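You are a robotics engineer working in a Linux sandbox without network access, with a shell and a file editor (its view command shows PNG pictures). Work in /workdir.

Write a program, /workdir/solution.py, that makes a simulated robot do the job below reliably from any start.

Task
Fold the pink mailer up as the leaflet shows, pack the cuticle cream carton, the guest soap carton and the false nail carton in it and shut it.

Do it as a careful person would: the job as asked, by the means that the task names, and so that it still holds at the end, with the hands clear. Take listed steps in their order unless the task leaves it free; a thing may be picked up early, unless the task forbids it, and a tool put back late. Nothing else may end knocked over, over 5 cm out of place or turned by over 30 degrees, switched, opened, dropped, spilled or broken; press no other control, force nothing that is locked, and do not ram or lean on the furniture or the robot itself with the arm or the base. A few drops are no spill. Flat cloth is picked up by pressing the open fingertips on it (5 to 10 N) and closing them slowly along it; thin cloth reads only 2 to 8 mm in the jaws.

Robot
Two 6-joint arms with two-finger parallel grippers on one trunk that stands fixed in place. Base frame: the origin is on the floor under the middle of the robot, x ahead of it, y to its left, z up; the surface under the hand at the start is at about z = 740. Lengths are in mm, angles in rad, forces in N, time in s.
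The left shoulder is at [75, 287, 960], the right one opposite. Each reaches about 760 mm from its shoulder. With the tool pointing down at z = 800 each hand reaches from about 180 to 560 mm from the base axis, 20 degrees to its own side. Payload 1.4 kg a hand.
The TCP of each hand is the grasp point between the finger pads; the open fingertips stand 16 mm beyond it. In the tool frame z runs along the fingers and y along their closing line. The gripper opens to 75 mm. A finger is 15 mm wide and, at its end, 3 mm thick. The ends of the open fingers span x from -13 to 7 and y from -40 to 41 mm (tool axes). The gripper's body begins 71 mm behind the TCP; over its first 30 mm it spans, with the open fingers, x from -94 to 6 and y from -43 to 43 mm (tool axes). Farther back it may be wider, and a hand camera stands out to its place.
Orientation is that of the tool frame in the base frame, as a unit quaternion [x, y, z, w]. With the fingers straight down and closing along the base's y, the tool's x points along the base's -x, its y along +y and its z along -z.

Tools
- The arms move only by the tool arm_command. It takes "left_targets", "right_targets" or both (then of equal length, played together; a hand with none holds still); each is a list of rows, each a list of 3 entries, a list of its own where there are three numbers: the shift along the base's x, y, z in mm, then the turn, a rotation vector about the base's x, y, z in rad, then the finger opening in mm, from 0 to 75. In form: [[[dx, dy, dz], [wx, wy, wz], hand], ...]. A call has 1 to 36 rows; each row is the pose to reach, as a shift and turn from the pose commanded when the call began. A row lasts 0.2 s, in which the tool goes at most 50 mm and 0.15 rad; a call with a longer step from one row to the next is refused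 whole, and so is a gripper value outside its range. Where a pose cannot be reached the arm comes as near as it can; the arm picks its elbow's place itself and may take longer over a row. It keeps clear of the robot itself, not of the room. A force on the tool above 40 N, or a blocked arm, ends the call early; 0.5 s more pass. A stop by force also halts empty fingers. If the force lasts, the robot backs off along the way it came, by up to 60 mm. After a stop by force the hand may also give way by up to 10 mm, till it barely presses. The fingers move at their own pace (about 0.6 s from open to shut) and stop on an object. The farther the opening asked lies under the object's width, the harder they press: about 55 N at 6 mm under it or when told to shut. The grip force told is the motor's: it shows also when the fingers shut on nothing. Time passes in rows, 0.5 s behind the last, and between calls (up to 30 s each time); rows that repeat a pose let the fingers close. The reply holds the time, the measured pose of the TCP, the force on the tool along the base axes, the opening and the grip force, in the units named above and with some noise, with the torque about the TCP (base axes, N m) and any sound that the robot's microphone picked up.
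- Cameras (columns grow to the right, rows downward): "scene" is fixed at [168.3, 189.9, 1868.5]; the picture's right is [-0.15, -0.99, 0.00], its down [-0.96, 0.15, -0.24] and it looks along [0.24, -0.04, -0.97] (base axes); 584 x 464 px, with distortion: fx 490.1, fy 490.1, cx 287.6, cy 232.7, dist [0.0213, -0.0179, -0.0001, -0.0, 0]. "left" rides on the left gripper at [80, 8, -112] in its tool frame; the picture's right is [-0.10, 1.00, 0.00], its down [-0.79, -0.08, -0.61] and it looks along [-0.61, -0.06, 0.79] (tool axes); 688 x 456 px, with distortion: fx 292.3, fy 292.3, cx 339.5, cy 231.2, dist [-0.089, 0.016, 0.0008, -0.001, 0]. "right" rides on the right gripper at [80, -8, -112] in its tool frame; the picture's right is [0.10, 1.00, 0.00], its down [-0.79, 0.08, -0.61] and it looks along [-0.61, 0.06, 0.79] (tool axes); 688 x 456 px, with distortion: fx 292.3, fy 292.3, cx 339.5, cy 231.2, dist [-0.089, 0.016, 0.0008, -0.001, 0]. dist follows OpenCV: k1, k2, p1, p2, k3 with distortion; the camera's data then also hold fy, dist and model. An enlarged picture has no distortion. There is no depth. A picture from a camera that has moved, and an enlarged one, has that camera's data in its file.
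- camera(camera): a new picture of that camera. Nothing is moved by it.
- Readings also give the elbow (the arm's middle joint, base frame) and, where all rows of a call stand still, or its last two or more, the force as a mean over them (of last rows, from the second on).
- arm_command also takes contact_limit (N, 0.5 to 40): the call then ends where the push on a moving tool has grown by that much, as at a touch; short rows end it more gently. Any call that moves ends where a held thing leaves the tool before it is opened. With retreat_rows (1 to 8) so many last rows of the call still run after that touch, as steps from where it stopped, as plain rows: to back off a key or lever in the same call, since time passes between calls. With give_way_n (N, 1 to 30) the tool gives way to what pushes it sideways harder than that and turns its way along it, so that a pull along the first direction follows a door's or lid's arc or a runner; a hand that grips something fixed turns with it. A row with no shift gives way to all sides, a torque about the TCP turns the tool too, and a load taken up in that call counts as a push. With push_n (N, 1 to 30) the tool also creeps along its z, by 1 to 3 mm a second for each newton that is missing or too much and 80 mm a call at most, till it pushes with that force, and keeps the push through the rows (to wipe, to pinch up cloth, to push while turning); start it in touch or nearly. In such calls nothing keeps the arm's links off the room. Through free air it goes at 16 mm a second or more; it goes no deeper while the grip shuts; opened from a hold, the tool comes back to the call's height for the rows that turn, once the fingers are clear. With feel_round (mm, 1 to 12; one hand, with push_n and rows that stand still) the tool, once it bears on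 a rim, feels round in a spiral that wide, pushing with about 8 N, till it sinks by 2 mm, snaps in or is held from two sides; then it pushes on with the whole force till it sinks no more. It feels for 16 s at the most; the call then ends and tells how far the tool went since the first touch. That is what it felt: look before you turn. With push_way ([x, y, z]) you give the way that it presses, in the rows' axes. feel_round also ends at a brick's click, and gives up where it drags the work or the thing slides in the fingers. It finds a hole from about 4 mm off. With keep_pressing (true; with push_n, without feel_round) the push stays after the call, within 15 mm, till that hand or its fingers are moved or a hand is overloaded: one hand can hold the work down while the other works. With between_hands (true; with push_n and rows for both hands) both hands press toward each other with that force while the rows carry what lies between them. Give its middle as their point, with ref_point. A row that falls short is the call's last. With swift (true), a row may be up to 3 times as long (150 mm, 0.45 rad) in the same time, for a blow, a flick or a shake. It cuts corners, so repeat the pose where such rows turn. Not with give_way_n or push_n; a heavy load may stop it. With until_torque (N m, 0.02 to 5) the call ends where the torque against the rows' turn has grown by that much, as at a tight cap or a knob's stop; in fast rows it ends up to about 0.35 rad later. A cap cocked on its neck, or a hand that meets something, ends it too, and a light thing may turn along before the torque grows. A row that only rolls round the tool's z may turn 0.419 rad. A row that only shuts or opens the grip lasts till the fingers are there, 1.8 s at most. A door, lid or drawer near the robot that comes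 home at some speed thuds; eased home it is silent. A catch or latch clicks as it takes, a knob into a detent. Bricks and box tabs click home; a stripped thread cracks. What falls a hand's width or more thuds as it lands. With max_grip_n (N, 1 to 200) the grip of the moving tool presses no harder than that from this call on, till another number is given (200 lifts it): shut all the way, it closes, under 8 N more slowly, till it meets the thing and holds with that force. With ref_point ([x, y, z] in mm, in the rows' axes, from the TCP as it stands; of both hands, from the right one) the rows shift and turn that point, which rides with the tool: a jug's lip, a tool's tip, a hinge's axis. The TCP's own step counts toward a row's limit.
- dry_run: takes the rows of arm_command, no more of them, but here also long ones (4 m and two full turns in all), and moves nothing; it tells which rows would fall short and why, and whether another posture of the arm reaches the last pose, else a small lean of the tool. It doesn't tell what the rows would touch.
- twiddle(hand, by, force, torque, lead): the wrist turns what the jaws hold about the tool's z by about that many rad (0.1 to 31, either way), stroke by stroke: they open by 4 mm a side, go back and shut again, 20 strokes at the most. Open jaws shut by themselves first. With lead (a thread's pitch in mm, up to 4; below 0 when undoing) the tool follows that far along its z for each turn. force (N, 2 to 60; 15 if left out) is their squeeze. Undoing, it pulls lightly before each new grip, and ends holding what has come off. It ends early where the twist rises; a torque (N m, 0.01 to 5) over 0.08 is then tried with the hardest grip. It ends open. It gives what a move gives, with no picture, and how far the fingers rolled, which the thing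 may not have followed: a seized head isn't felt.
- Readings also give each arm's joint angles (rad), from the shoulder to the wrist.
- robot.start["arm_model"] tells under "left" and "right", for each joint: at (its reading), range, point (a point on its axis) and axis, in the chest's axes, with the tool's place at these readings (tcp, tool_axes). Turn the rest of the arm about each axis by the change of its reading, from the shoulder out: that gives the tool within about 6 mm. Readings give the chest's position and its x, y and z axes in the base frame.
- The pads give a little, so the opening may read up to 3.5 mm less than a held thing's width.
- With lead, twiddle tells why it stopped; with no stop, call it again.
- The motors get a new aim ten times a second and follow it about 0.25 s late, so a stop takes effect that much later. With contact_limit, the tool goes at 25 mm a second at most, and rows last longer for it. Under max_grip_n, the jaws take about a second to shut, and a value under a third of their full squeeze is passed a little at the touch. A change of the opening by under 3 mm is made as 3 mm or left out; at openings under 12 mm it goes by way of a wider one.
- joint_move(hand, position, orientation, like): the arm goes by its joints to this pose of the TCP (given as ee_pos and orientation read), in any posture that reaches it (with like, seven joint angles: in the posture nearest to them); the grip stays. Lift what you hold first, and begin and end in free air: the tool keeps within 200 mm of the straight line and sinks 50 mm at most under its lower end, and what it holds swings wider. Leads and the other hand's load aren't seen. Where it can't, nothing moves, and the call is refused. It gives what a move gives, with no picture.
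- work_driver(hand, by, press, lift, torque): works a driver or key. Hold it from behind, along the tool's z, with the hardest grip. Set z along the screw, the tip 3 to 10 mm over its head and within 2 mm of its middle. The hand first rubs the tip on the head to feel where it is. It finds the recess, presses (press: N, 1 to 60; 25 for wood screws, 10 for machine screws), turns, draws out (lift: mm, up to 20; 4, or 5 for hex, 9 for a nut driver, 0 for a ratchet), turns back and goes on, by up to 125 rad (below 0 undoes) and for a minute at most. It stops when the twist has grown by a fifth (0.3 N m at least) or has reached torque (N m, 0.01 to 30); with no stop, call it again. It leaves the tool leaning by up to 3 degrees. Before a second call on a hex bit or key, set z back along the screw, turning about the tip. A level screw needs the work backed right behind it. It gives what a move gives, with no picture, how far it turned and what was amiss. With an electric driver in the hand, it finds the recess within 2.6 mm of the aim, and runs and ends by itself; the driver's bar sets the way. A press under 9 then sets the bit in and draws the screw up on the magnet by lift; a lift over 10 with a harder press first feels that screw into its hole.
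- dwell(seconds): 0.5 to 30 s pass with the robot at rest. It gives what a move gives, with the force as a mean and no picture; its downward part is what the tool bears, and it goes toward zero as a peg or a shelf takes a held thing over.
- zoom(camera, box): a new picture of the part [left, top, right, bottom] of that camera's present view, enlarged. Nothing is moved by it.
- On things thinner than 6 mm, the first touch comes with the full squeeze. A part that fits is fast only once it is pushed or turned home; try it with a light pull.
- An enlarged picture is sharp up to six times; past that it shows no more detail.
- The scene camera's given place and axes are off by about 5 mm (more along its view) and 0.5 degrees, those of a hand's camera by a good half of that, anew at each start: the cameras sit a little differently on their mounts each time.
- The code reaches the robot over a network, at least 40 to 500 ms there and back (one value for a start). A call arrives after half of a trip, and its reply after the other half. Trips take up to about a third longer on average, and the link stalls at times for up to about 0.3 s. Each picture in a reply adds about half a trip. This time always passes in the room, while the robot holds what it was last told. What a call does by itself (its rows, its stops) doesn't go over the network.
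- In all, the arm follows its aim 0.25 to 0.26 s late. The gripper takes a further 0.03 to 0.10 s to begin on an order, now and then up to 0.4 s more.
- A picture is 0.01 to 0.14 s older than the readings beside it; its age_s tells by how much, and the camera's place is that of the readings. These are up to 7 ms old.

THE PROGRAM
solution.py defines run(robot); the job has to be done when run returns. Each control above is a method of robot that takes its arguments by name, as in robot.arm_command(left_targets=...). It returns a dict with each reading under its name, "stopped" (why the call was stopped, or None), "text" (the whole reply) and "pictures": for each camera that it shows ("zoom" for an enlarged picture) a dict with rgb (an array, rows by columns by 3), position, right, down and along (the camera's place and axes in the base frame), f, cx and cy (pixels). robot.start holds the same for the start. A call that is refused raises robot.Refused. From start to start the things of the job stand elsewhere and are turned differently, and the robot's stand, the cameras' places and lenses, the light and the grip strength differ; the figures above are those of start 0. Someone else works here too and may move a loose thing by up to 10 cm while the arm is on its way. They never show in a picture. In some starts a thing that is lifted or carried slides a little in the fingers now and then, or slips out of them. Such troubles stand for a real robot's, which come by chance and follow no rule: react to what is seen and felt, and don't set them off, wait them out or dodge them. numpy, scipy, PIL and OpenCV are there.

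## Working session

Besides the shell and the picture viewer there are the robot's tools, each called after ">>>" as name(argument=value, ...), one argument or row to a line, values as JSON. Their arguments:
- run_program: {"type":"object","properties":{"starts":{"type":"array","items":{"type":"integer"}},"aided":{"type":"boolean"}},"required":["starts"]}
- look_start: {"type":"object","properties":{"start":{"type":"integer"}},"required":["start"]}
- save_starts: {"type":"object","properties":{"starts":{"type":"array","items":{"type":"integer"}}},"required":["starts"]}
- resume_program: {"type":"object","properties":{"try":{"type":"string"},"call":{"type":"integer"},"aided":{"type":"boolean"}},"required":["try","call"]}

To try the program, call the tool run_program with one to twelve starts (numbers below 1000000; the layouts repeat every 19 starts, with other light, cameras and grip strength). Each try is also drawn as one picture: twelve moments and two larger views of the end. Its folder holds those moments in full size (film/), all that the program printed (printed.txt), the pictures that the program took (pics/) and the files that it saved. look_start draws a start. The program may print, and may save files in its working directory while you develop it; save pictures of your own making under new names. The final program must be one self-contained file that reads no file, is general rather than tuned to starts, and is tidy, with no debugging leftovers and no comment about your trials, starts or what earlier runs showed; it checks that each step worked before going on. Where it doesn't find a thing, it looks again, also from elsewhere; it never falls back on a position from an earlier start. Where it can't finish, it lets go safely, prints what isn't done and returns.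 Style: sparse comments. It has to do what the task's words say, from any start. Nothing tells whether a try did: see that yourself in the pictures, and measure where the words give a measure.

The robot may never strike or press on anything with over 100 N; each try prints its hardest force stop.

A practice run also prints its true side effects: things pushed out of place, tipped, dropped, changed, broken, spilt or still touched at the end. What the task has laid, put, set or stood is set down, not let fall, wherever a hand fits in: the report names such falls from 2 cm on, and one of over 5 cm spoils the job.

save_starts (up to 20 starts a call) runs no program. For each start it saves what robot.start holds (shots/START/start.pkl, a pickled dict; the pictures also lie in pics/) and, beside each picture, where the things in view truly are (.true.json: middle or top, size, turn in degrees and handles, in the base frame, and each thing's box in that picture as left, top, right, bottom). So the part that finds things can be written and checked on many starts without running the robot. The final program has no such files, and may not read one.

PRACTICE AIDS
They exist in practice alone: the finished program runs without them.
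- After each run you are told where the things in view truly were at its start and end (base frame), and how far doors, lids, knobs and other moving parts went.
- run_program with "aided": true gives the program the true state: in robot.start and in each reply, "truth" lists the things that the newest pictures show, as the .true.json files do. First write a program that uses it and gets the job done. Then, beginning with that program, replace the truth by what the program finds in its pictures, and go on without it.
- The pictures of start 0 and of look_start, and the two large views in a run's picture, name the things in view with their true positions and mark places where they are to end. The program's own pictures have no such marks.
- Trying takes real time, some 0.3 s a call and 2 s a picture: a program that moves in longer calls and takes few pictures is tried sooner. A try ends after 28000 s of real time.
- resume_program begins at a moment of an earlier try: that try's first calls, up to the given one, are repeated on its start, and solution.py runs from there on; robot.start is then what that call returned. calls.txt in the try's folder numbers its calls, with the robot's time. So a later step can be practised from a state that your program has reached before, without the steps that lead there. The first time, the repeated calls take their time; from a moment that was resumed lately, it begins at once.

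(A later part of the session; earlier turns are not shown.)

```bash
cd /workdir && cat dev/c4_room.py dev/common.py dev/harness.py dev/mk.sh
```

```text
def spheres(arm, q, grip, load=False):
    """Centres and radii of balls that stand for a hand, its camera and its forearm."""
    balls = [(x, s * (grip / 2 + 1.5 + 0.2 * d), 18 - d, 1.5 + 0.2 * d)
             for d in range(0, 63, 9) for s in (1, -1)
             for x in np.linspace(5 - 0.2 * d, 6 + 0.2 * d - np.interp(d, (0, 17, 35, 53, 62), (10, 27, 42, 69, 98)),
                                  2 + d // 20)]
    balls += [(x, y, z, 8) for x in np.linspace(-87, -1, 6) for y in np.linspace(-45, 45, 6) for z in (-78, -94)]
    balls += [(-44, 0, z, 35) for z in (-110, -140, -170)]
    balls += [(81, 0, -118, 34), (40, 0, -137, 18), (10, 0, -137, 18)]
    if load:
        balls += [(x, 0, 10 + x * 0.45, 22) for x in (-28, 0, 28)]
    balls = np.array(balls)
    p, R = arm.true(q)
    joints = arm.chain.fk(q)[2]
    links = np.r_[np.linspace(joints[2], joints[3], 6), joints[4:5]]
    return np.r_[p + balls[:, :3] @ R.T, links], np.r_[balls[:, 3], [38] * 5, 45, 42]


class Room:
    """Finds ways for a hand past the mailer, the table, the trunk and the other arm."""

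    MARGIN = vec(16, 25, 10, 18)

    def __init__(self, world, arm, load=False):
        self.world, self.arm, self.load = world, arm, load
        self.frames = world.frames()
        other = world.arms.right if arm is world.arms.left else world.arms.left
        self.other = spheres(other, other.q, other.opening)

    def gaps(self, q, grip):
        points, radii = spheres(self.arm, q, grip, self.load)
        mailer = np.inf
        for R, t, (normal, offset) in zip(*self.frames, BLANK.borders):
            flat = (points - t) @ R
            beside = np.maximum((flat[:, :2] @ normal.T - offset).max(1), 0)
            mailer = min(mailer, (np.hypot(beside, flat[:, 2]) - radii).min())
        trunk = np.max([points[:, 0] - 168, points[:, 2] - 865, abs(points[:, 1]) - 260], axis=0)
        other = cdist(points, self.other[0]) - self.other[1]
        return vec(mailer, (points[:, 2] - radii).min() - TABLE, (trunk - radii).min(), (other.min(1) - radii).min())

    def stations(self, pose):
        away = heading(bearing(pose.tip - self.world.point(30, 0)))
        side = vec(0, np.sign(self.arm.chain.foot[1]), 0)
        front = self.world.along(-1, 0)
        for shift in (UP * 45, pose.R[:, 2] * -60, UP * 100, UP * 170, away * 50 + UP * 20, away * 100 + UP * 60,
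                      away * 170 + UP * 90, side * 90 + UP * 70, side * 180 + UP * 90, side * 260 + UP * 120,
                      front * 50 + UP * 80, front * 60 + side * 110 + UP * 110):
            yield self.arm.leaned(pose.but(shift, force=(0, 0, 0)))

    def way(self, goal):
        """The shortest clear chain of even joint moves to the goal."""
        arm = self.arm
        ends = [arm.goal, goal]
        home = Pose(arm.chain.foot * (1, 1.3, 0) + (280, 0, TABLE + 170), hand(), goal.grip)
        poses = ends + [pose.but(grip=goal.grip, finger=goal.finger, squeeze=goal.squeeze)
                        for pose in (*self.stations(arm.goal), *self.stations(goal), home) if arm.reaches(pose)]
        joints = np.array([arm.joints(pose) for pose in poses])
        length = np.linalg.norm((joints[:, None] - joints) * (2, 2, 2, 1, 1, 0.5), axis=2) + 0.1
        at_ends = [(pose.tcp, self.gaps(q, pose.grip) - 2) for pose, q in zip(ends, joints)]

        def clear(i, j, margin):
            for share in np.random.default_rng(0).permutation(np.linspace(0, 1, int(length[i, j] * 14) + 3)):
                q = joints[i] + share * (joints[j] - joints[i])
                tcp = arm.true(q)[0]
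                need = np.min([margin] + [gaps + 0.15 * np.linalg.norm(tcp - p) for p, gaps in at_ends], axis=0)
                if (self.gaps(q, poses[i].grip + share * (poses[j].grip - poses[i].grip)) < need).any():
                    return False
            return True

        for margin in (self.MARGIN, self.MARGIN / 3):
            queue, done = [(0, 0, [0])], set()
            while queue:
                _, cost, way = heapq.heappop(queue)
                last = way[-1]
                if last in done or last and not clear(way[-2], last, margin):
                    continue
                if last == 1:
                    return [poses[i] for i in way[1:]]
                done.add(last)
                for i in set(range(len(poses))) - done:
                    heapq.heappush(queue, (cost + length[last, i] + length[i, 1], cost + length[last, i], way + [i]))
        raise Failed(f'the {arm.name} hand finds no clear way')


PARK = {'left': Pose((230, 600, 930), hand(60), 75), 'right': Pose((290, -420, 930), hand(-25), 75)}
def peek(w, arm, pose):
    w.arms.swing({arm: pose}); w.arms.move({arm: [pose]})
    s = w.fit(w.view(arm.name))
    if s < 0.45: print('peek', arm.name, 'share %.2f n %d mad %.2f' % w.last[:3])
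    arm.goal = arm.now(); arm.let_rest()
def cal_left(w):
    c = w.point(0, 0)
    for d, h in (((30, 0, 200), (0, 0, 0)), ((30, 30, 110), (-50, 10, 0)), ((20, 0, 100), (40, 10, 0)), ((60, 0, 90), (0, 25, -25)), ((30, -60, 80), (-20, 10, 30)),
                 ((-30, 0, 70), (-80, 0, 20)), ((0, 60, 70), (70, 0, -20)), ((80, 0, 70), (-10, 20, 0))):
        peek(w, w.arms.left, Pose(c + d, hand(*h), 0))
def cal_right(w):
    c = w.point(0, 0); R = w.arms.right
    for d, h in (((20, -150, 150), (60, 15, 0)), ((20, -90, 100), (30, 20, 25)), ((0, -80, 100), (100, 28, -20)), ((20, -20, 90), (70, 42, 0)), ((0, -120, 70), (0, 5, 30)), ((20, -60, 80), (135, 15, -38))):
        p = Pose(c + d, hand(*h), 0)
        if R.reaches(p): peek(w, R, p)
        else: print('no reach', d, h)
def unit(v): return v / np.linalg.norm(v)
def go(w, arm, pose, load=False):
    t = time.process_time()
    try: way = Room(w, arm, load).way(pose)
    except Failed as e:
        if getattr(w, 'strict', False): raise
        print('NO WAY', arm.name, Room(w, arm, load).gaps(arm.joints(arm.goal), arm.goal.grip), Room(w, arm, load).gaps(arm.joints(pose), pose.grip)); way = [pose]
    if len(way) > 1: print('way', len(way), '%.1fs' % (time.process_time() - t))
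    w.arms.swing({arm: way})
def overview(w):
    L = w.arms.left
    go(w, L, Pose(w.point(20, 0, 170), hand(0), 75)); old = w.place.copy(); w.find_flat(); s = w.fit(w.view('left')); print('   flat at', '%.2f' % s, w.place)
    L.goal = L.now()
def shift(w, to):
    A, L = w.arms, w.arms.left
    d = np.r_[np.subtract(to, w.place[:2]), 0]
    on = Pose(w.point(0, 0, BOARD), hand(0), 0)
    go(w, L, on.but(UP * 40)); A.press(L, on, 7); start = L.now().tip
    pull = L.goal.force + unit(d) * 3.5
    A.move({L: [L.goal.but(force=pull), L.goal.but(tip=start + d, force=pull)]}, 10); A.insist(L, unit(d))
    A.release(L, UP * 50)
def turn(w, by):
    A, L = w.arms, w.arms.left
    s = np.sign(by); c = w.point(50, -70); p = w.point(s * (46 + 6), 200); R = w.hand(by * -0.5)
    n = w.along(-s, 0)
    on = Pose(p - n * 10, R, 0)
    go(w, L, on.but(UP * 40)); h = A.press(L, on, 3)
    path = [L.goal.but(tip=c + rz(a) @ (p - c) + UP * h, R=rz(a) @ R, force=rz(a) @ n * 2.5 - UP * 2.5) for a in np.linspace(0, by, 8)]
    A.move({L: path}, 8); show(w, 'turned', L)
    A.release(L, UP * 50 - rz(by) @ n * 8)
def tell(w, name=None, rad=230):
    f = zoomat(w, w.point(30, 0, 40), rad, name)
    print('   TRUE', angles(f))
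def see(w, arm, name=None):
    r = w.arms.call('camera', camera=arm); f = truth_of(r)
    if name: cv2.imwrite(name + '.png', np.ascontiguousarray(r['pictures'][arm]['rgb'][:, :, ::-1]))
    print('   TRUE', angles(f))
def prepare(w, A, L, R, site=(345, 260, -15)):
    A.swing({L: PARK['left'], R: PARK['right']})
    w.find_flat(); cal_left(w)
    for _ in range(3):
        if abs(w.place[2] - site[2]) > 2: turn(w, site[2] - w.place[2]); overview(w)
    for _ in range(3):
        if np.linalg.norm(w.place[:2] - site[:2]) > 6: shift(w, site[:2]); overview(w)
    go(w, L, PARK['left']); cal_right(w)
import pickle as _pk, os as _os, builtins as _b
class Counted:
    def __init__(s, robot, start, count):
        s._r, s.Refused, s.start, s.count = robot, robot.Refused, start, count
    def __getattr__(s, name):
        def call(**kw):
            r = getattr(s._r, name)(**kw); s.count += 1
            return r
        return call
_log = open('log.txt', 'w'); _rp = [None]
def print(*a, **k):
    _b.print(f'[{_rp[0].count}]' if _rp[0] else '', *a, file=_log, flush=True)
_trace = open('trace.txt', 'w'); _call = Arms.call
def _traced(self, control, **kw):
    r = _call(self, control, **kw); w = _W[0]
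    if w and control == 'arm_command':
        for a in (self.left, self.right):
            if a.name + '_targets' in kw:
                n = a.now(); Z = rz(w.place[2])
                _b.print(f'[{_rp[0].count}]', a.name[0], 'tip', (n.tip - w.point(0, 0)) @ Z, 'err', (n.tip - a.goal.tip) @ Z, 'want', a.goal.force @ Z, 'F', a.felt @ Z, 'g', a.opening, r['stopped'] or '', *[l for l in r['text'].split('\n') if 'heard' in l], file=_trace, flush=True)
    return r
Arms.call = _traced; _W = [None]
def _save(w, name):
    arms = {a.name: {k: vars(v) if k == 'goal' else v for k, v in vars(a).items() if k not in ('chain', 'error')} for a in (w.arms.left, w.arms.right)}
    _pk.dump(dict(count=_rp[0].count, start=dict(_rp[0].start), x=w.x, C=w.C, arms=arms, truth=TRUTH, memo=getattr(w, 'memo', {})), open(name + '.ck', 'wb'))
def _load(ck, robot):
    _rp[0] = Counted(robot, ck['start'], ck['count'])
    w = World(Arms(_rp[0])); w.x[:] = ck['x']; w.C = ck['C']; TRUTH.update(ck['truth']); w.memo = ck['memo']
    for a in (w.arms.left, w.arms.right):
        vars(a).update(ck['arms'][a.name]); a.goal = Pose(**a.goal)
    return w
def run(robot):
    stages = list(STAGES)
    if RESUME:
        w = _load(_pk.load(open(f'/workdir/runs/{RESUME[0]}/{RESUME[1]}.ck', 'rb')), robot)
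        stages = stages[[f.__name__ for f in stages].index(RESUME[1]):]
    else:
        _rp[0] = Counted(robot, robot.start, 0); w = World(Arms(_rp[0])); w.memo = {}
    _W[0] = w
    for f in stages:
        _save(w, f.__name__); print('==', f.__name__)
        if f.__name__ == STOP: return
        f(w, w.arms, w.arms.left, w.arms.right)
    _save(w, 'end')
#!/bin/bash
# mk.sh exp [run stage [stop]]
cd /workdir; cat dev/c[0-9]_*.py dev/dbg.py dev/common.py dev/ops.py dev/$1.py dev/harness.py > solution.py
if [ -n "$2" ] && [ "$2" != - ]; then r=$(basename $(ls -d runs/$2* | head -1)); [ -e runs/$r/$3.ck ] || cp runs/$r/end.ck runs/$r/$3.ck
 echo "RESUME=('$r','$3')" >> solution.py; python3 -c "import pickle;print('$r',pickle.load(open('runs/$r/$3.ck','rb'))['count'])"; else echo "RESUME=()" >> solution.py; fi
echo "STOP='$4'" >> solution.py
python3 -m py_compile solution.py
```

```bash
cd /workdir && cat dev/ops.py dev/e29.py
```

```text
class Arc:
    """The circle that a panel's edge follows about a level hinge."""
    def __init__(self, w, hinge, out, radius, moment):
        self.pivot, self.out, self.radius, self.moment = w.point(*hinge, BOARD / 2), w.along(*out), radius, moment
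    def way(self, angle):
        return self.out * np.cos(np.radians(angle)) + UP * np.sin(np.radians(angle))
    def at(self, angle):
        return self.pivot + self.radius * self.way(angle)
    def push(self, angle, share, inward=0.0):
        return self.way(angle + 90) * self.moment / self.radius * np.clip(share, 0, 1) - self.way(angle) * inward
    def hand(self, side, lean, roll=0):
        """Closing along the arc's plane, finger `side` outermost, the tips swung inward by lean."""
        return rv(np.cross(UP, self.out) * np.radians(lean)) @ hand(bearing(self.out) - 90 * side, roll)
def rest(top): return max(0, 0.55 * (top - 10))
def hold(w, arm, x, y, R, newtons=16, grip=0):
    A = w.arms
    if arm.goal.force[2] < -1: letgo(w, arm, UP * 45)
    pose = Pose(w.point(x, y, BOARD), R, grip).resting()
    go(w, arm, pose.but(UP * 45)); h = A.land(arm, pose, newtons); show(w, 'hold %.1f' % h, arm)
def letgo(w, arm, shift):
    w.arms.release(arm, shift); arm.let_rest(); arm.goal = arm.now()
def sweep(w, arm, arc, side, start, top, leans, grips, depth=20, end=None, name="s", roll=0, gap=6):
    A = w.arms
    def pose(a, share):
        lean = np.interp(a, *leans)
        tip = arc.at(a) - depth * arc.way(max(90 - lean, a)) - arc.way(a + 90) * BOARD / 2
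        return Pose(tip, arc.hand(side, lean, roll), np.interp(a, *grips), side, arc.push(a, share, share * np.interp(a, (30, 70), (0.8, 0)) * arc.moment / arc.radius))
    p0 = pose(start, 0).but(arc.out * gap, force=(0, 0, 0))
    go(w, arm, arm.leaned(p0.but(UP * 50))); A.move({arm: [p0]}); A.settle(arm)
    A.move({arm: [pose(start, 0.5)] * 3}, 6); see(w, arm.name, name + '0')
    for k, (a0, a1) in enumerate(((start, (start + top) / 2), ((start + top) / 2, top))):
        A.move({arm: [pose(a, min(1, 0.5 + (a - start) / 40)) for a in np.linspace(a0, a1, 15)]}, 12)
        show(w, 'swept', arm); see(w, arm.name, name + str(k + 1))
    tell(w, name + '3')
    if end is False: return
    end = rest(top) - 8 if end is None else end
    A.move({arm: [pose(a, (a - end) / (top - end)) for a in np.linspace(top, end, 12)]}, 20)
    letgo(w, arm, arc.out * 6 + UP * (depth + 15)); tell(w, name + '4')
def true(name): return TRUTH[{v: k for k, v in SHORT.items()}[name]]['now']
def peel(w, arm, arc, side, tops=(20, 36), inset=6, squeeze=10, roll=0):
    A = w.arms
    def pose(a, grip, squeeze=0):
        return Pose(base, rv(np.cross(arc.out, UP) * np.radians(a)) @ arc.hand(side, 3, roll), grip, -side, -UP * 15, squeeze).resting()
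    base = arc.pivot - arc.out * inset + UP * BOARD / 2
    on = pose(0, 75).but(force=(0, 0, 0))
    go(w, arm, on.but(UP * 40)); print('land', A.land(arm, on, 15)); show(w, 'landed', arm)
    base = base + arm.goal.tip - on.tip
    push = dict(push_n=20, push_way=[0, 0, -1]); span = arc.radius + inset
    for top in tops:
        A.move({arm: [pose(0, span, 20)] * 7}, max_grip_n=squeeze, **push); show(w, 'shut', arm)
        A.move({arm: [pose(top, span, 20)]}, 6, **push); show(w, 'peeled', arm); see(w, arm.name, 'peel%d' % top)
        A.move({arm: [pose(top / 2, span, 20), pose(top / 3, 75), pose(top / 3, 75), pose(0, 75)]}, 8, **push)
    letgo(w, arm, UP * 40); see(w, arm.name)
def poke(w, arm, wall, s, hand_, lean=80, top=140, start=-14, high=12):
    A = w.arms
    ear = wall[0] + 'ear' + 'LR'[s < 0]; x = (51.5 + high) * (1 if wall == 'back' else -1)
    def pose(e, share):
        r = np.interp(e, (0, 40, 120, 160), (37, 33, 33, 36))
        at = lambda z: w.on(ear, x, s * (85 + r), z, **{wall: lean - np.interp(e, (100, 160), (0, 4)), ear: e})
        tip = at(-6.5); short = 108 - s * (tip - w.point(0, 0)) @ w.along(0, 1)
        if e < 0 < short: tip = tip + w.along(0, s * short)
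        return arm.leaned(Pose(tip, hand_(e), 0, 0, (at(1) - at(0)) * 2.6 * share))
    p0 = pose(start, 0).but(w.along(np.sign(x) * 16, 0)); out = w.along(0, s * 40, 0)
    go(w, arm, arm.leaned(p0.but(out * 1.2 + UP * 30))); A.move({arm: [arm.leaned(p0.but(out * 0.8)), arm.leaned(p0.but(out * 0.4)), p0]}, 15); show(w, 'arrived', arm); A.settle(arm); show(w, 'settled', arm); see(w, arm.name, ear + '0')
    A.track(arm, [pose(e, np.clip((e - start - 14) / 14, 0, 1)) for e in [*np.linspace(start, top, 22), top, top]], 8); show(w, ear, arm); see(w, arm.name, f'{ear}1')
    A.move({arm: [pose(e, np.clip((e - 90) / 80, 0, 1)) for e in np.linspace(top, 70, 8)] + [arm.leaned(pose(70, 0).but(out * 1.5))]}, 10); tell(w, ear + 'z', 150)
def sync(w, name=None):
    f = zoomat(w, w.point(30, 0, 40), 230, name); print('   SYNC', angles(f))
    m = TRUTH['pink mailer']; w.place[:] = *m['centre'][:2], m['yaw'] + 90
    for n in f:
        if n in SHORT: w.angles[BLANK.index[SHORT[n]]] = TRUTH[n]['now']
def way(a): return vec(np.cos(np.radians(a)), np.sin(np.radians(a)))
def fold(outer, top, inner, r): return vec(88.3, BOARD / 2) + 63.1 * way(outer) + 6.6 * way(outer + top) + r * way(outer + top + inner)
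def side_pose(w, s, at, lean, grip, finger, f=(0, 0), x=None, ahead=22):
    x = -18 if s > 0 else -12
    R = rv(w.along(-s, 0) * np.radians(lean)) @ w.hand(0, ahead + 0.6 * max(0, lean - 28) if s > 0 else 28)
    return Pose(w.point(x, s * at[0], at[1]), R, grip, finger * s, w.along(0, s * f[0], f[1]))
def raise_side(w, arm, s, start):
    A = w.arms
    def pose(outer, top, inner, push, chord=0):
        a = outer + top + inner; lean = np.interp(a, (10, 80, 150), (32, 22, 30)); along = max(90 - lean, a)
        tip = fold(outer, top, inner, 60.4) - np.interp(a, (20, 90), (7, 13)) * way(along) - way(a + 90) * BOARD / 2
        return side_pose(w, s, tip, lean, np.interp(a, (30, 70, 120), (50, 28, 16)), 1, push * way(a + 90) - chord * way(outer + 4))
    on = pose(0, 0, start, 0); on.tip[2] = TABLE; on = on.resting().but(w.along(0, s * 10))
    go(w, arm, on.but(UP * 40)); h = A.land(arm, on, 4); print('land', h); low = arm.goal.tip[2] + 1
    A.move({arm: [on.but(tip=(*on.tip[:2], low))]}); A.settle(arm)
    first = pose(0, 0, start, 0, 2.5); first.tip[2] = low; dz = UP * (low - on.tip[2] - 1)
    A.move({arm: [first] * 3}, 5); show(w, 'in', arm)
    A.move({arm: [pose(a, a / 12, start + a / 12, min(1.3, a / 12), np.interp(a, (15, 45), (2.5, 0))).but(dz) for a in np.linspace(2, 88, 16)]}, 9); show(w, 'raised', arm); see(w, arm.name, 'p1')
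    A.move({arm: [pose(90, t, 20 + t / 6, 2.7) for t in np.linspace(10, 60, 7)]}, 7); show(w, 'over', arm); see(w, arm.name, 'p2')
    A.move({arm: [pose(*(vec(90, 60, 30, 2.7) + k * vec(-52, -38, -18, -2.7))) for k in np.linspace(0, 1, 10)]}, 12)
    letgo(w, arm, w.along(0, s * 25, 20)); see(w, arm.name, 'p3')
def roll(w, arm, s, start):
    A = w.arms
    def pose(outer, top, inner, lean, f, r=28, gap=1.5, grip=None):
        p = fold(outer, top, inner, r) - way(outer + top + inner + 90) * BOARD / 2
        grip = grip or (88.3 + BOARD / 2 + gap - p[0]) / np.cos(np.radians(lean))
        return side_pose(w, s, p, lean, grip, -1, f)
    o, t, i = start
    first = pose(o, t, i, 55, (0, 0), grip=45)
    go(w, arm, arm.leaned(first.but(w.along(0, s * 30, 30)))); A.move({arm: [first.but(w.along(0, s * 12))]}); A.settle(arm); see(w, arm.name, 'r0')
    parts = [[pose(a, t + 8 * k, i + 5 * k, 55, k * 2.4 * way(a + 105), grip=45) for a, k in zip(np.linspace(o, 88, 8), np.clip(np.arange(8) / 3, 0, 1))],
             [pose(90, 45, 23, 43, (-2.5, -3.5)), pose(90, 58, 27, 30, (-2.5, -4))],
             [pose(90, 72, 28, 22, (-2.5, -4)), pose(90, 88, 30, 12, (-2.5, -4))],
             [pose(90, 92, 45, 5, (-3, -3.5), 30), pose(90, 92, 60, 0, (-4, -3), 34)],
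             [pose(90, 92, 70, 0, (-5, -2), 34), pose(90, 92, 80, 0, (-6, -2), 34)]]
    for k, part in enumerate(parts):
        ok = A.move({arm: part}, 6, max_grip_n=30); show(w, 'roll', arm); sound(A)
        if not ok: raise Failed('roll')
        see(w, arm.name, 'r%d' % (k + 1))
def seat(w, arm, s, x=-18):
    A = w.arms
    mid = arm.goal.but(tip=w.point(x, s * 80, 30), finger=0, force=(0, 0, 0), squeeze=0, grip=29)
    A.move({arm: [mid] * 2 + [mid.but(-UP * 13)]}, 4); A.settle(arm); show(w, 'low', arm); sound(A)
    low = mid.but(w.along(0, s * 5, -13), grip=0)
    A.move({arm: [low] * 7}, max_grip_n=36); show(w, 'pinch', arm); sound(A); see(w, arm.name, 'r70')
    for grip, z in ((15, 4), (8, 8)):
        A.move({arm: [arm.goal] * 2 + [low.but(-UP * z, force=w.along(0, s * 3, -1.7 * grip))] * 3}, 2, max_grip_n=grip); show(w, 'slid', arm); sound(A); see(w, arm.name)
    A.move({arm: [arm.now().but(grip=0), arm.now().but(grip=30)] + [arm.now().but(grip=30)] * 3}); sound(A); see(w, arm.name)
    on = side_pose(w, s, (72, 66), 38, 0, 0).but(w.along(10, 0))
    A.move({arm: [arm.goal.but(UP * 74), on.but(UP * 18), on.but(UP * 18)]}); A.move({arm: [on.but(UP * 7)]}); A.settle(arm); see(w, arm.name, 'r90'); A.move({arm: [on, on.but(force=-UP * 10)]}, 4); show(w, 'top', arm); sound(A); see(w, arm.name, 'r91')
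    A.move({arm: [arm.goal.but(-UP * 2, force=(0, 0, -19))]}); show(w, 'top', arm); sound(A); see(w, arm.name, 'r92')
    A.move({arm: [on.but(UP * 16), arm.goal.but(tip=on.tip + UP * 18, R=mid.R, force=(0, 0, 0))]})
def grab(w, arm, s=1, x=-27, z=34, ahead=18):
    A = w.arms
    p = Pose(w.point(x, s * 85, z), w.hand(0, ahead), 34)
    A.move({arm: [p.but(UP * 48)] * 3}); A.settle(arm); A.move({arm: [p]}, 10); A.settle(arm)
    A.move({arm: [p.but(grip=0)] * 6}, max_grip_n=25); show(w, 'grabbed', arm); see(w, arm.name)
def carry(w, arm, site):
    A = w.arms
    at = arm.now().but(grip=0); old = w.point(0, 0); Rz = rz(site[2] - w.place[2]); w.place[:] = site
    to = at.but(tip=w.point(0, 0) + Rz @ (at.tip - old), R=Rz @ at.R)
    A.move({arm: [at, at.but(UP * 12), to.but(UP * 12)]}, 12); A.settle(arm); see(w, arm.name, 'carried')
    A.move({arm: [to.but(UP * 2), to.but(force=-UP * 20)]}, 3); show(w, 'set', arm)
def nudge(w, arm, s):
    A = w.arms
    p = Pose(w.point(-85, s * 50, 52), w.hand(90 * s, -15), 0)
    go(w, arm, arm.leaned(p.but(w.along(0, s * 100, 90)))); go(w, arm, arm.leaned(p.but(UP * 40))); A.move({arm: [p]}); A.settle(arm); A.track(arm, [p.but(w.along(d, 0), force=w.along(1, 0)) for d in (20, 26, 29, 29)], 6, 1, 10); see(w, arm.name, 'n0')
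    A.move({arm: [p]}, 8); A.move({arm: [arm.leaned(p.but(w.along(0, s * 130, 90)))]})
    p = Pose(w.point(98, s * 108, 105), w.hand(0, 15, -s * 40), 0)
    go(w, arm, arm.leaned(p.but(w.along(0, s * 70, 40)))); A.move({arm: [arm.leaned(p)]}); see(w, arm.name, 'n1')
    A.track(arm, [arm.leaned(p.but(w.along(-d, 0))) for d in (14, 22, 28, 28)], 6, 1, 10); see(w, arm.name, 'n2')
    A.move({arm: [arm.leaned(p.but(w.along(-15, 0))), arm.leaned(p.but(w.along(-15, s * 70, 40)))]}, 8); tell(w, 'n3')
def sound(A):
    for l in A.reply['text'].split('\n'):
        if 'heard' in l: print('SOUND', l)
def squash(w, L, arc, tops):
    A = w.arms
    def pose(a, n):
        tip = arc.at(a) - 11 * arc.way(a) - arc.way(a + 90) * BOARD / 2
        return Pose(tip, arc.hand(1, np.interp(a, (80, 140), (10, 20)), 0), 28, 1, arc.way(a + 90) * n)
    for a, n in tops:
        ok = A.move({L: [pose(a, n)]}, 4); show(w, 'p', L); see(w, 'left')
        if not ok: break
    A.move({L: [pose(b, 5 * max(0, b - 85) / 75) for b in np.linspace(a, 80, 12)]}, 12)
    letgo(w, L, UP * 50 + w.along(-8, 0))
def squash_back(w, L, start, tops, y=15):
    A = w.arms; arc = Arc(w, (51.5, y), (1, 0), 52, 300); R = w.hand(90, -10)
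    def pose(a, n):
        tip = arc.at(a) - arc.way(a + 90) * 4
        if a < 122:
            tip = arc.at(122) - arc.way(212) * 4; z = tip[2] - TABLE
            x = max(51.5 + (z + h) / np.tan(np.radians(a)) + half for h, half in ((0, 4), (89, 54), (160, 48)))
            tip = w.point(x, y, z)
        return Pose(tip, R, 0, 0, arc.way(a + 90) * n)
    p0 = pose(start - 4, 0)
    go(w, L, L.leaned(p0.but(w.along(-20, 170, 100)))); go(w, L, L.leaned(p0.but(w.along(0, 170, 0)))); A.move({L: [L.leaned(p0)]})
    A.move({L: [L.leaned(pose(a, np.interp(a, (start, 122), (0, 3)))) for a in np.linspace(start, 122, 10)]}, 12); show(w, 'up', L); see(w, 'left', 'c2')
    for a, n in tops:
        ok = A.move({L: [pose(a, n)]}, 4); show(w, 'p', L); see(w, 'left')
        if not ok: break
    tell(w, 'c3')
    A.move({L: [L.leaned(pose(b, 4 * max(0, b - 85) / 75)) for b in np.linspace(a, 78, 16)]}, 12)
    A.move({L: [L.leaned(L.goal.but(w.along(10, 0, 50))), L.leaned(L.goal.but(w.along(10, 180, 50))), L.leaned(L.goal.but(w.along(-40, 180, 80)))]})

def ungrab(w, arm, shift):
    A = w.arms; at = arm.now().but(grip=34)
    up = at.but(UP * 40 + w.along(-8, 0), R=rv(w.along(0, -1) * 0.2) @ at.R) if arm.name == 'left' else at.but(UP * 40)
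    A.move({arm: [at.but(grip=0), at, at, at, at.but(UP * 15), up, arm.leaned(up.but(shift))]}, 20); arm.let_rest(); arm.goal = arm.now().but(grip=34)
def pack(w, R, name, x, y, push=0):
    A = w.arms; t = TRUTH[name]; width = sorted(t['size'][:2])[0]
    for _ in range(2):
        t = TRUTH[name]; c = vec(*t['centre'][:2], 744 + 4)
        p = max((Pose(c, hand(t['yaw'] + k, 25), width + 14).resting() for k in (0, 180)), key=lambda p: R.chain.slack(R.joints(p)))
        go(w, R, p.but(UP * 35)); A.settle(R); see(w, 'right', 'k0' + name[0])
    A.move({R: [p]}, 10); A.settle(R)
    A.move({R: [p.but(grip=0)] * 8}, max_grip_n=10); show(w, 'gripped', R)
    A.move({R: [R.leaned(p.but(UP * 110, grip=0))]}, 20); see(w, 'right', 'k1' + name[0])
    q = Pose(w.point(x, y, BOARD + 4), w.hand(90, 25), 0).resting()
    go(w, R, q.but(UP * 72), True); A.settle(R); see(w, 'right', 'k2' + name[0])
    A.move({R: [q.but(UP * 8)]}, 10); A.settle(R); A.move({R: [q]}, 3); show(w, 'placed', R)
    q = q.but(grip=width + 6); A.move({R: [q] * 4 + [q.but(UP * 30)]}, 10); see(w, 'right', 'k3' + name[0])
    if push:
        a = Pose(w.point(x - width / 2 - 11, y, BOARD + 7), w.hand(90, 25, 8), 0); b = Pose(w.point(push - width / 2 - 5, y, BOARD + 7), w.hand(90, 25, -14), 0)
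        A.move({R: [q.but(UP * 30, grip=0)] * 2 + [a.but(UP * 25), a]}, 10); A.track(R, [a.toward(b, k) for k in (0.3, 0.6, 0.85, 1, 1)], 8, 1); show(w, 'pushed', R); see(w, 'right', 'k4' + name[0])
        A.move({R: [b.but(w.along(-12, 0, 10))]}); q = q.but(grip=0)
    A.move({R: [q.but(UP * 72)]}, 20); go(w, R, R.leaned(q.but(w.along(-30, -170, 100)))); sync(w)
    print(name, (vec(*TRUTH[name]['centre']) - w.point(0, 0)) @ rz(w.place[2]), TRUTH[name]['yaw'] - w.place[2])
def wing(w, arm, s, R, finger, u=46, give=6):
    A = w.arms; name = 'wing' + 'LR'[s < 0]; lid = w.angles[BLANK.index['lid']]
    def pose(e, share, grip=38):
        at = lambda z: w.on(name, 114.7 + u, s * (77 + 34), z, **{name: e}, lid=lid + give * np.interp(e, (-10, 25, 70, 120), (0, 1, 1, 0)))
        return Pose(at(-4.5), R, grip, finger, (at(1) - at(0)) * 4 * share)
    p0 = pose(-25, 0); out = w.along(0, s * 50)
    go(w, arm, arm.leaned(p0.but(out * 1.5 + UP * 30))); A.move({arm: [p0.but(out), p0]}, 15); A.settle(arm); see(w, arm.name, name + '0')
    for k, es in enumerate((np.linspace(-10, 60, 8), np.linspace(70, 135, 8))):
        A.track(arm, [pose(e, np.clip(e / 25, 0, 1)) for e in es], 8); show(w, name, arm); see(w, arm.name, f'{name}{k + 1}')
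    mid = Pose(w.on('lid', 114.7 + u, s * 45, 2), R, 0)
    A.move({arm: [mid.but(grip=24), mid, mid, mid, mid, mid]}, 5, max_grip_n=15); show(w, name, arm); see(w, arm.name, f'{name}3')
    A.move({arm: [mid.but(grip=22), mid.but(out * 0.3 + w.along(-8, 0), grip=36), mid.but(out * 1.1 + w.along(-8, 0), grip=38), mid.but(out * 2.4, grip=38)]}, 8); see(w, arm.name, f'{name}4')
def flap(w, arm, s, R, top=112):
    A = w.arms
    def pose(a, grip=0, back=0, lid=None):
        lid = -a * 0.36 if lid is None else lid; turned = rv(w.along(0, -1) * np.radians(a + lid)) @ R
        return Pose(w.on('flap', 214.2 + 32, s * 30, 0, flap=a, lid=lid) - turned[:, 2] * back, turned, grip, 0, w.along(4, 0, -1) * (grip == 0) * min(1, a / 40) * (a > 70 or lid == -a * 0.36))
    go(w, arm, arm.leaned(pose(0, 50, 45).but(w.along(0, s * 130)))); A.move({arm: [pose(0, 50, 45)]}); A.settle(arm); see(w, arm.name, 'flap0'); A.move({arm: [pose(0, 50)] + [pose(0)] * 7}, 15, max_grip_n=25); show(w, 'flap', arm)
    A.track(arm, [pose(a) for a in np.linspace(10, top, 12)], 10, 3); show(w, 'flap', arm); see(w, arm.name, 'flap1')
    A.move({arm: [pose(62 + k * (top - 62), lid=-18 - k * (top * 0.36 - 18)) for k in np.linspace(1, 0, 6)] + [pose(62, 40, 0, -18)] * 3 + [pose(62, 40, 50, -18)]}, 15); see(w, arm.name, 'flap2')
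def shut(w, arm, y, lid0, f0, pinch):
    A = w.arms
    def pose(lid, f, share=1, gap=0):
        on = lambda p, x, z: w.on(p, x, y, z, lid=lid, flap=f)
        R = rv(w.along(0, -1) * np.radians(np.interp(lid, (-20, 20, 70), (0, 0, 34)))) @ w.hand(90, 34)
        a = on('flap', 214.2 + 30, -1.4 - np.interp(f + lid, (90, 125), (3, 0))); n = on('lid', 190, 1) - on('lid', 190, 0)
        grip = (a - on('lid', 190, -1.4 - gap)) @ n / (R[:, 1] @ n)
        return Pose(a, R, grip, 1, share * (2.8 * n * (gap == 0) + 3 * (on('flap', 230, 1) - on('flap', 230, 0))))
    p0 = pose(lid0, f0, 0, 8); go(w, arm, arm.leaned(p0.but(w.along(0, -130, 45)))); A.move({arm: [arm.leaned(p0.but(-p0.R[:, 2] * 35))]}); A.settle(arm); A.move({arm: [p0]}, 10); see(w, arm.name, 's0')
    A.track(arm, [pose(lid0 * (1 - k), f0 + k * (112 - f0), k, 4) for k in np.linspace(0.15, 1, 6)], 8); show(w, 'fork', arm); see(w, arm.name, 'fork1')
    if pinch:
        mid = Pose(w.on('lid', 214.2 - 32, y, 2, lid=0), w.hand(90, 34), 0)
        A.move({arm: [pose(0, 135, 1, 4), mid.but(grip=24), mid, mid, mid, mid, mid]}, 5, max_grip_n=20); show(w, 'fork', arm); see(w, arm.name, 'fork2')
        A.move({arm: [mid.but(grip=22), pose(0, 125, 0.3, 1)]}, 8); see(w, arm.name, 'fork3')
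    for k, part in enumerate((((10, 115), (20, 116), (30, 117)), ((40, 118), (50, 118), (57, 118)), ((62, 117), (66, 115)))):
        A.track(arm, [pose(*v) for v in part], 8, 1); show(w, 'shut', arm); see(w, arm.name, f's{k + 1}'); tell(w, f't{k + 1}', 130)
    def top(lid, n):
        on = lambda z: w.on('lid', 214.2 - 30, y, z, lid=lid)
        return Pose(on(-2.4), rv(w.along(0, -1) * np.radians(np.interp(lid, (66, 76), (30, 0)))) @ w.hand(90, 34), np.interp(lid, (66, 72), (38, 52)), -1, (on(1) - on(0)) * n)
    A.move({arm: [top(67, 3), top(72, 3), top(76, 3)]}, 5); show(w, 'top', arm); see(w, arm.name, 's3b')
    A.move({arm: [top(82, 3).resting(), top(88, 4).resting()]}, 5); show(w, 'top', arm); sound(A); see(w, arm.name, 's4')
    A.move({arm: [top(91, 10)] * 2}, 5); show(w, 'top', arm); sound(A); see(w, arm.name, 's5'); tell(w, 't5', 130)
    A.move({arm: [top(91, 0).but(UP * 10), arm.leaned(top(91, 0).but(w.along(0, -150, 100)))]}, 8); sound(A); tell(w, 't6', 130); A.call('dwell', seconds=10); tell(w, 't7', 130)
def peel_front(w, A, L, R):
    go(w, R, R.leaned(Pose(w.point(60, -200, 120), w.hand(80, 30), 0)))
    peel(w, L, Arc(w, (-51.5, -45), (-1, 0), 62.1, 350), 1)
def beta(w, A, L, R):
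    hold(w, R, 97, -55, w.hand(100, 42, 0), 24)
    sweep(w, L, Arc(w, (51.5, -45), (-1, 0), 162, 380), 1, 6, 88, ((0, 60), (3, 10)), ((20, 50), (75, 14)), 11, 22, 'a')
    go(w, L, L.leaned(Pose(w.point(-60, 150, 180), w.hand(60), 75)))
    letgo(w, R, UP * 70)
    arc = Arc(w, (51.5, -60), (-1, 0), 55, 0)
    A.move({R: [Pose(arc.at(a), w.hand(90, 40), 0) for a in (70, 45, 30, 15, 8)]}, 12); letgo(w, R, UP * 40); sync(w)
def back1(w, A, L, R):
    hold(w, R, 0, -185, w.hand(90, 40, 0), 24, 75); sync(w)
    go(w, L, L.leaned(Pose(w.point(0, 60, 150), w.hand(60), 75)))
    sweep(w, L, Arc(w, (51.5, 100), (1, 0), 149, 280), -1, true('back'), 142, ((30, 90, 170), (0, 5, 5)), ((40, 80), (75, 30)), 20, None, 'b', gap=13)
    sync(w)
def back2(w, A, L, R):
    squash_back(w, L, true('back'), ((140, 8), (150, 14), (157, 18), (162, 20), (166, 20), (169, 20))); sync(w, 'c4')
def front(w, A, L, R):
    go(w, L, L.leaned(Pose(w.point(-60, 150, 150), w.hand(0), 75)))
    go(w, L, L.leaned(Pose(w.point(-80, 0, 150), w.hand(0), 75)))
    sweep(w, L, Arc(w, (-51.5, -55), (-1, 0), 62.1, 300), 1, true('front'), 142, ((20, 90, 170), (3, 12, 20)), ((30, 70), (75, 28)), 11, False, 'd')
    sync(w); squash(w, L, Arc(w, (-51.5, -55), (-1, 0), 62.1, 300), ((150, 8), (156, 12), (161, 14), (165, 14), (168, 14))); sync(w, 'e')
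def ears_left(w, A, L, R):
    go(w, L, L.leaned(Pose(w.point(-40, 220, 170), w.hand(90), 0)))
    letgo(w, R, UP * 30); A.move({R: [R.goal.but(grip=0)] * 3}); sync(w)
    go(w, R, Pose(w.point(-13, -185, 50), w.hand(90, 40)))
    hold(w, R, -15, -54, w.hand(90, 39, 0), 34); sync(w)
def ears2(w, A, L, R):
    A.move({R: [R.goal.but(R=w.hand(90, 39, 12))]}, 3); tell(w)
    poke(w, L, 'back', 1, lambda e: rz(np.interp(e, (60, 150), (0, 30))) @ rv(w.along(-1, 0) * np.radians(56)) @ w.hand(0, 23), 85, 164, -62, 20)
    A.move({R: [R.goal.but(R=w.hand(90, 39, -11))]}, 3); tell(w)
    poke(w, L, 'front', 1, lambda e: w.hand(90, -30, np.interp(e, (120, 165), (0, 13))), 87, 164, -57, 17)
    A.move({R: [R.goal.but(R=w.hand(90, 39, 0))]}, 3)
    A.move({L: [L.leaned(L.goal.but(w.along(0, 40, 60)))]}); sync(w)
    if min(true('fearL'), true('bearL')) < 75: raise Failed('ears')
def upright(w, A, L, R):
    nudge(w, L, 1); sync(w)
def raise_left(w, A, L, R):
    peel(w, L, Arc(w, (-20, 153), (0, 1), 65.4, 200), 1, (22, 31), 4, 7, 22); sync(w, 'z')
def roll_left(w, A, L, R):
    raise_side(w, L, 1, 9); sync(w)
    if true('topL') < 15: raise Failed('stroke 1')
def lock2(w, A, L, R):
    roll(w, L, 1, (42, 29, 13))
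def seat_left(w, A, L, R):
    seat(w, L, 1); grab(w, L)
    letgo(w, R, UP * 90); go(w, R, R.leaned(Pose(w.point(-20, -280, 170), w.hand(45, 20), 0)))
SITE_R = (355, 235, 15)
def move_right(w, A, L, R):
    carry(w, L, (398, 225, 28)); sync(w, 'm')
def ear_rf(w, A, L, R):
    poke(w, R, 'front', -1, lambda e: w.hand(*(np.interp(e, (40, 150), v) for v in ((-30, -17), (22, 0), (48, 60)))), 86, 164, -60, 20); sync(w)
    if true('fearR') < 75: raise Failed('ears')
def ear_rb(w, A, L, R):
    A.move({R: [R.leaned(R.goal.but(w.along(0, -60, 60)))]})
    carry(w, L, SITE_R); sync(w)
    poke(w, R, 'back', -1, lambda e: rz(-np.interp(e, (60, 150), (0, 30))) @ rv(w.along(1, 0) * np.radians(56)) @ w.hand(0, 23), 88, 164, -62, 20); sync(w)
    if true('bearR') < 75: raise Failed('ears')
def peel_right(w, A, L, R):
    A.move({R: [R.leaned(R.goal.but(w.along(0, -40, 60)))]})
    peel(w, R, Arc(w, (-12, -153), (0, -1), 65.4, 200), -1, (22, 31), 4, 7, 28); sync(w, 'z')
def raise_right(w, A, L, R):
    raise_side(w, R, -1, 9); sync(w)
    if true('topR') < 15: raise Failed('stroke 1')
def roll_right(w, A, L, R):
    roll(w, R, -1, (42, 29, 13))
def seat_right(w, A, L, R):
    seat(w, R, -1, -12); A.move({R: [R.leaned(R.goal.but(UP * 80))]}); sync(w, 'y')
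def to_pack(w, A, L, R):
    go(w, R, R.leaned(Pose(w.point(-20, -330, 170), w.hand(45, 20), 0)))
    carry(w, L, (345, 150, -15)); ungrab(w, L, w.along(-20, 150, 60)); sync(w); snap(w, 'scene', None)
def pack1(w, A, L, R): pack(w, R, 'cuticle cream carton', -4, 0, 36)
def pack2(w, A, L, R): pack(w, R, 'guest soap carton', -4, -38)
def pack3(w, A, L, R): pack(w, R, 'false nail carton', -4, 32)
SITE_S = (345, 145, -10)
def regrab(w, A, L, R):
    go(w, R, R.leaned(Pose(w.point(-20, -330, 170), w.hand(45, 20), 0)))
    grab(w, L); carry(w, L, SITE_S); sync(w)
def wing_right(w, A, L, R): wing(w, R, -1, w.hand(90, 66), 1); sync(w, 'w1')
def flap_right(w, A, L, R): flap(w, R, -1, w.hand(90, 30)); sync(w, 'w2')
def hold_front(w, A, L, R):
    go(w, R, R.leaned(Pose(w.point(-80, -130, 200), w.hand(90, 30), 30)))
    ungrab(w, L, w.along(-10, 150, 10)); sync(w)
    p = Pose(w.point(-51.5, -5, 24), w.hand(90, 25, 2), 22)
    A.move({R: [p.but(w.along(-15, 0, 70)), p.but(UP * 52)]}); A.settle(R); A.move({R: [p]}, 10)
    A.move({R: [p.but(grip=0)] * 6}, max_grip_n=30); A.move({R: [R.now().but(grip=0, force=w.along(2, 0, -20))]}); show(w, 'held', R); sync(w)
def wing_left(w, A, L, R): wing(w, L, 1, w.hand(90, -47), 1, 46, 14); sync(w, 'w3')
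def hold_top(w, A, L, R):
    p = Pose(w.point(-5, 86, 66), w.hand(0, 12, -33), 0).resting()
    go(w, L, p.but(w.along(0, 60, 30))); A.move({L: [p.but(w.along(0, 10, 15))]}); print('land', A.land(L, p, 22))
    ungrab(w, R, w.along(-15, -130, 25)); sync(w)
def closing(w, A, L, R):
    if true('wingL') < 80: raise Failed('wing')
    shut(w, R, -10, true('lid'), true('flap'), False)
STAGES = prepare, peel_front, beta, back1, back2, front, ears_left, ears2, upright, raise_left, roll_left, lock2, seat_left, move_right, ear_rf, ear_rb, peel_right, raise_right, roll_right, seat_right, to_pack, pack1, pack2, pack3, regrab, wing_right, flap_right, hold_front, wing_left, hold_top, closing
DONE = dict(front=90, back=90, **{k + s: 90 for k in 'fear bear outer top inner'.split() for s in 'LR'})
STATE = dict(to_pack=DONE, regrab=DONE, wing_right=DONE, hold_front=dict(DONE, wingR=90, flap=60, lid=-17), hold_top=dict(wingL=96))
TOUCH = dict(wing_right='wingR lid', flap_right='flap', wing_left='wingL lid', fork='flap lid', closing='flap lid', hold_front='front', pack1='floor', pack2='floor', pack3='floor')
```

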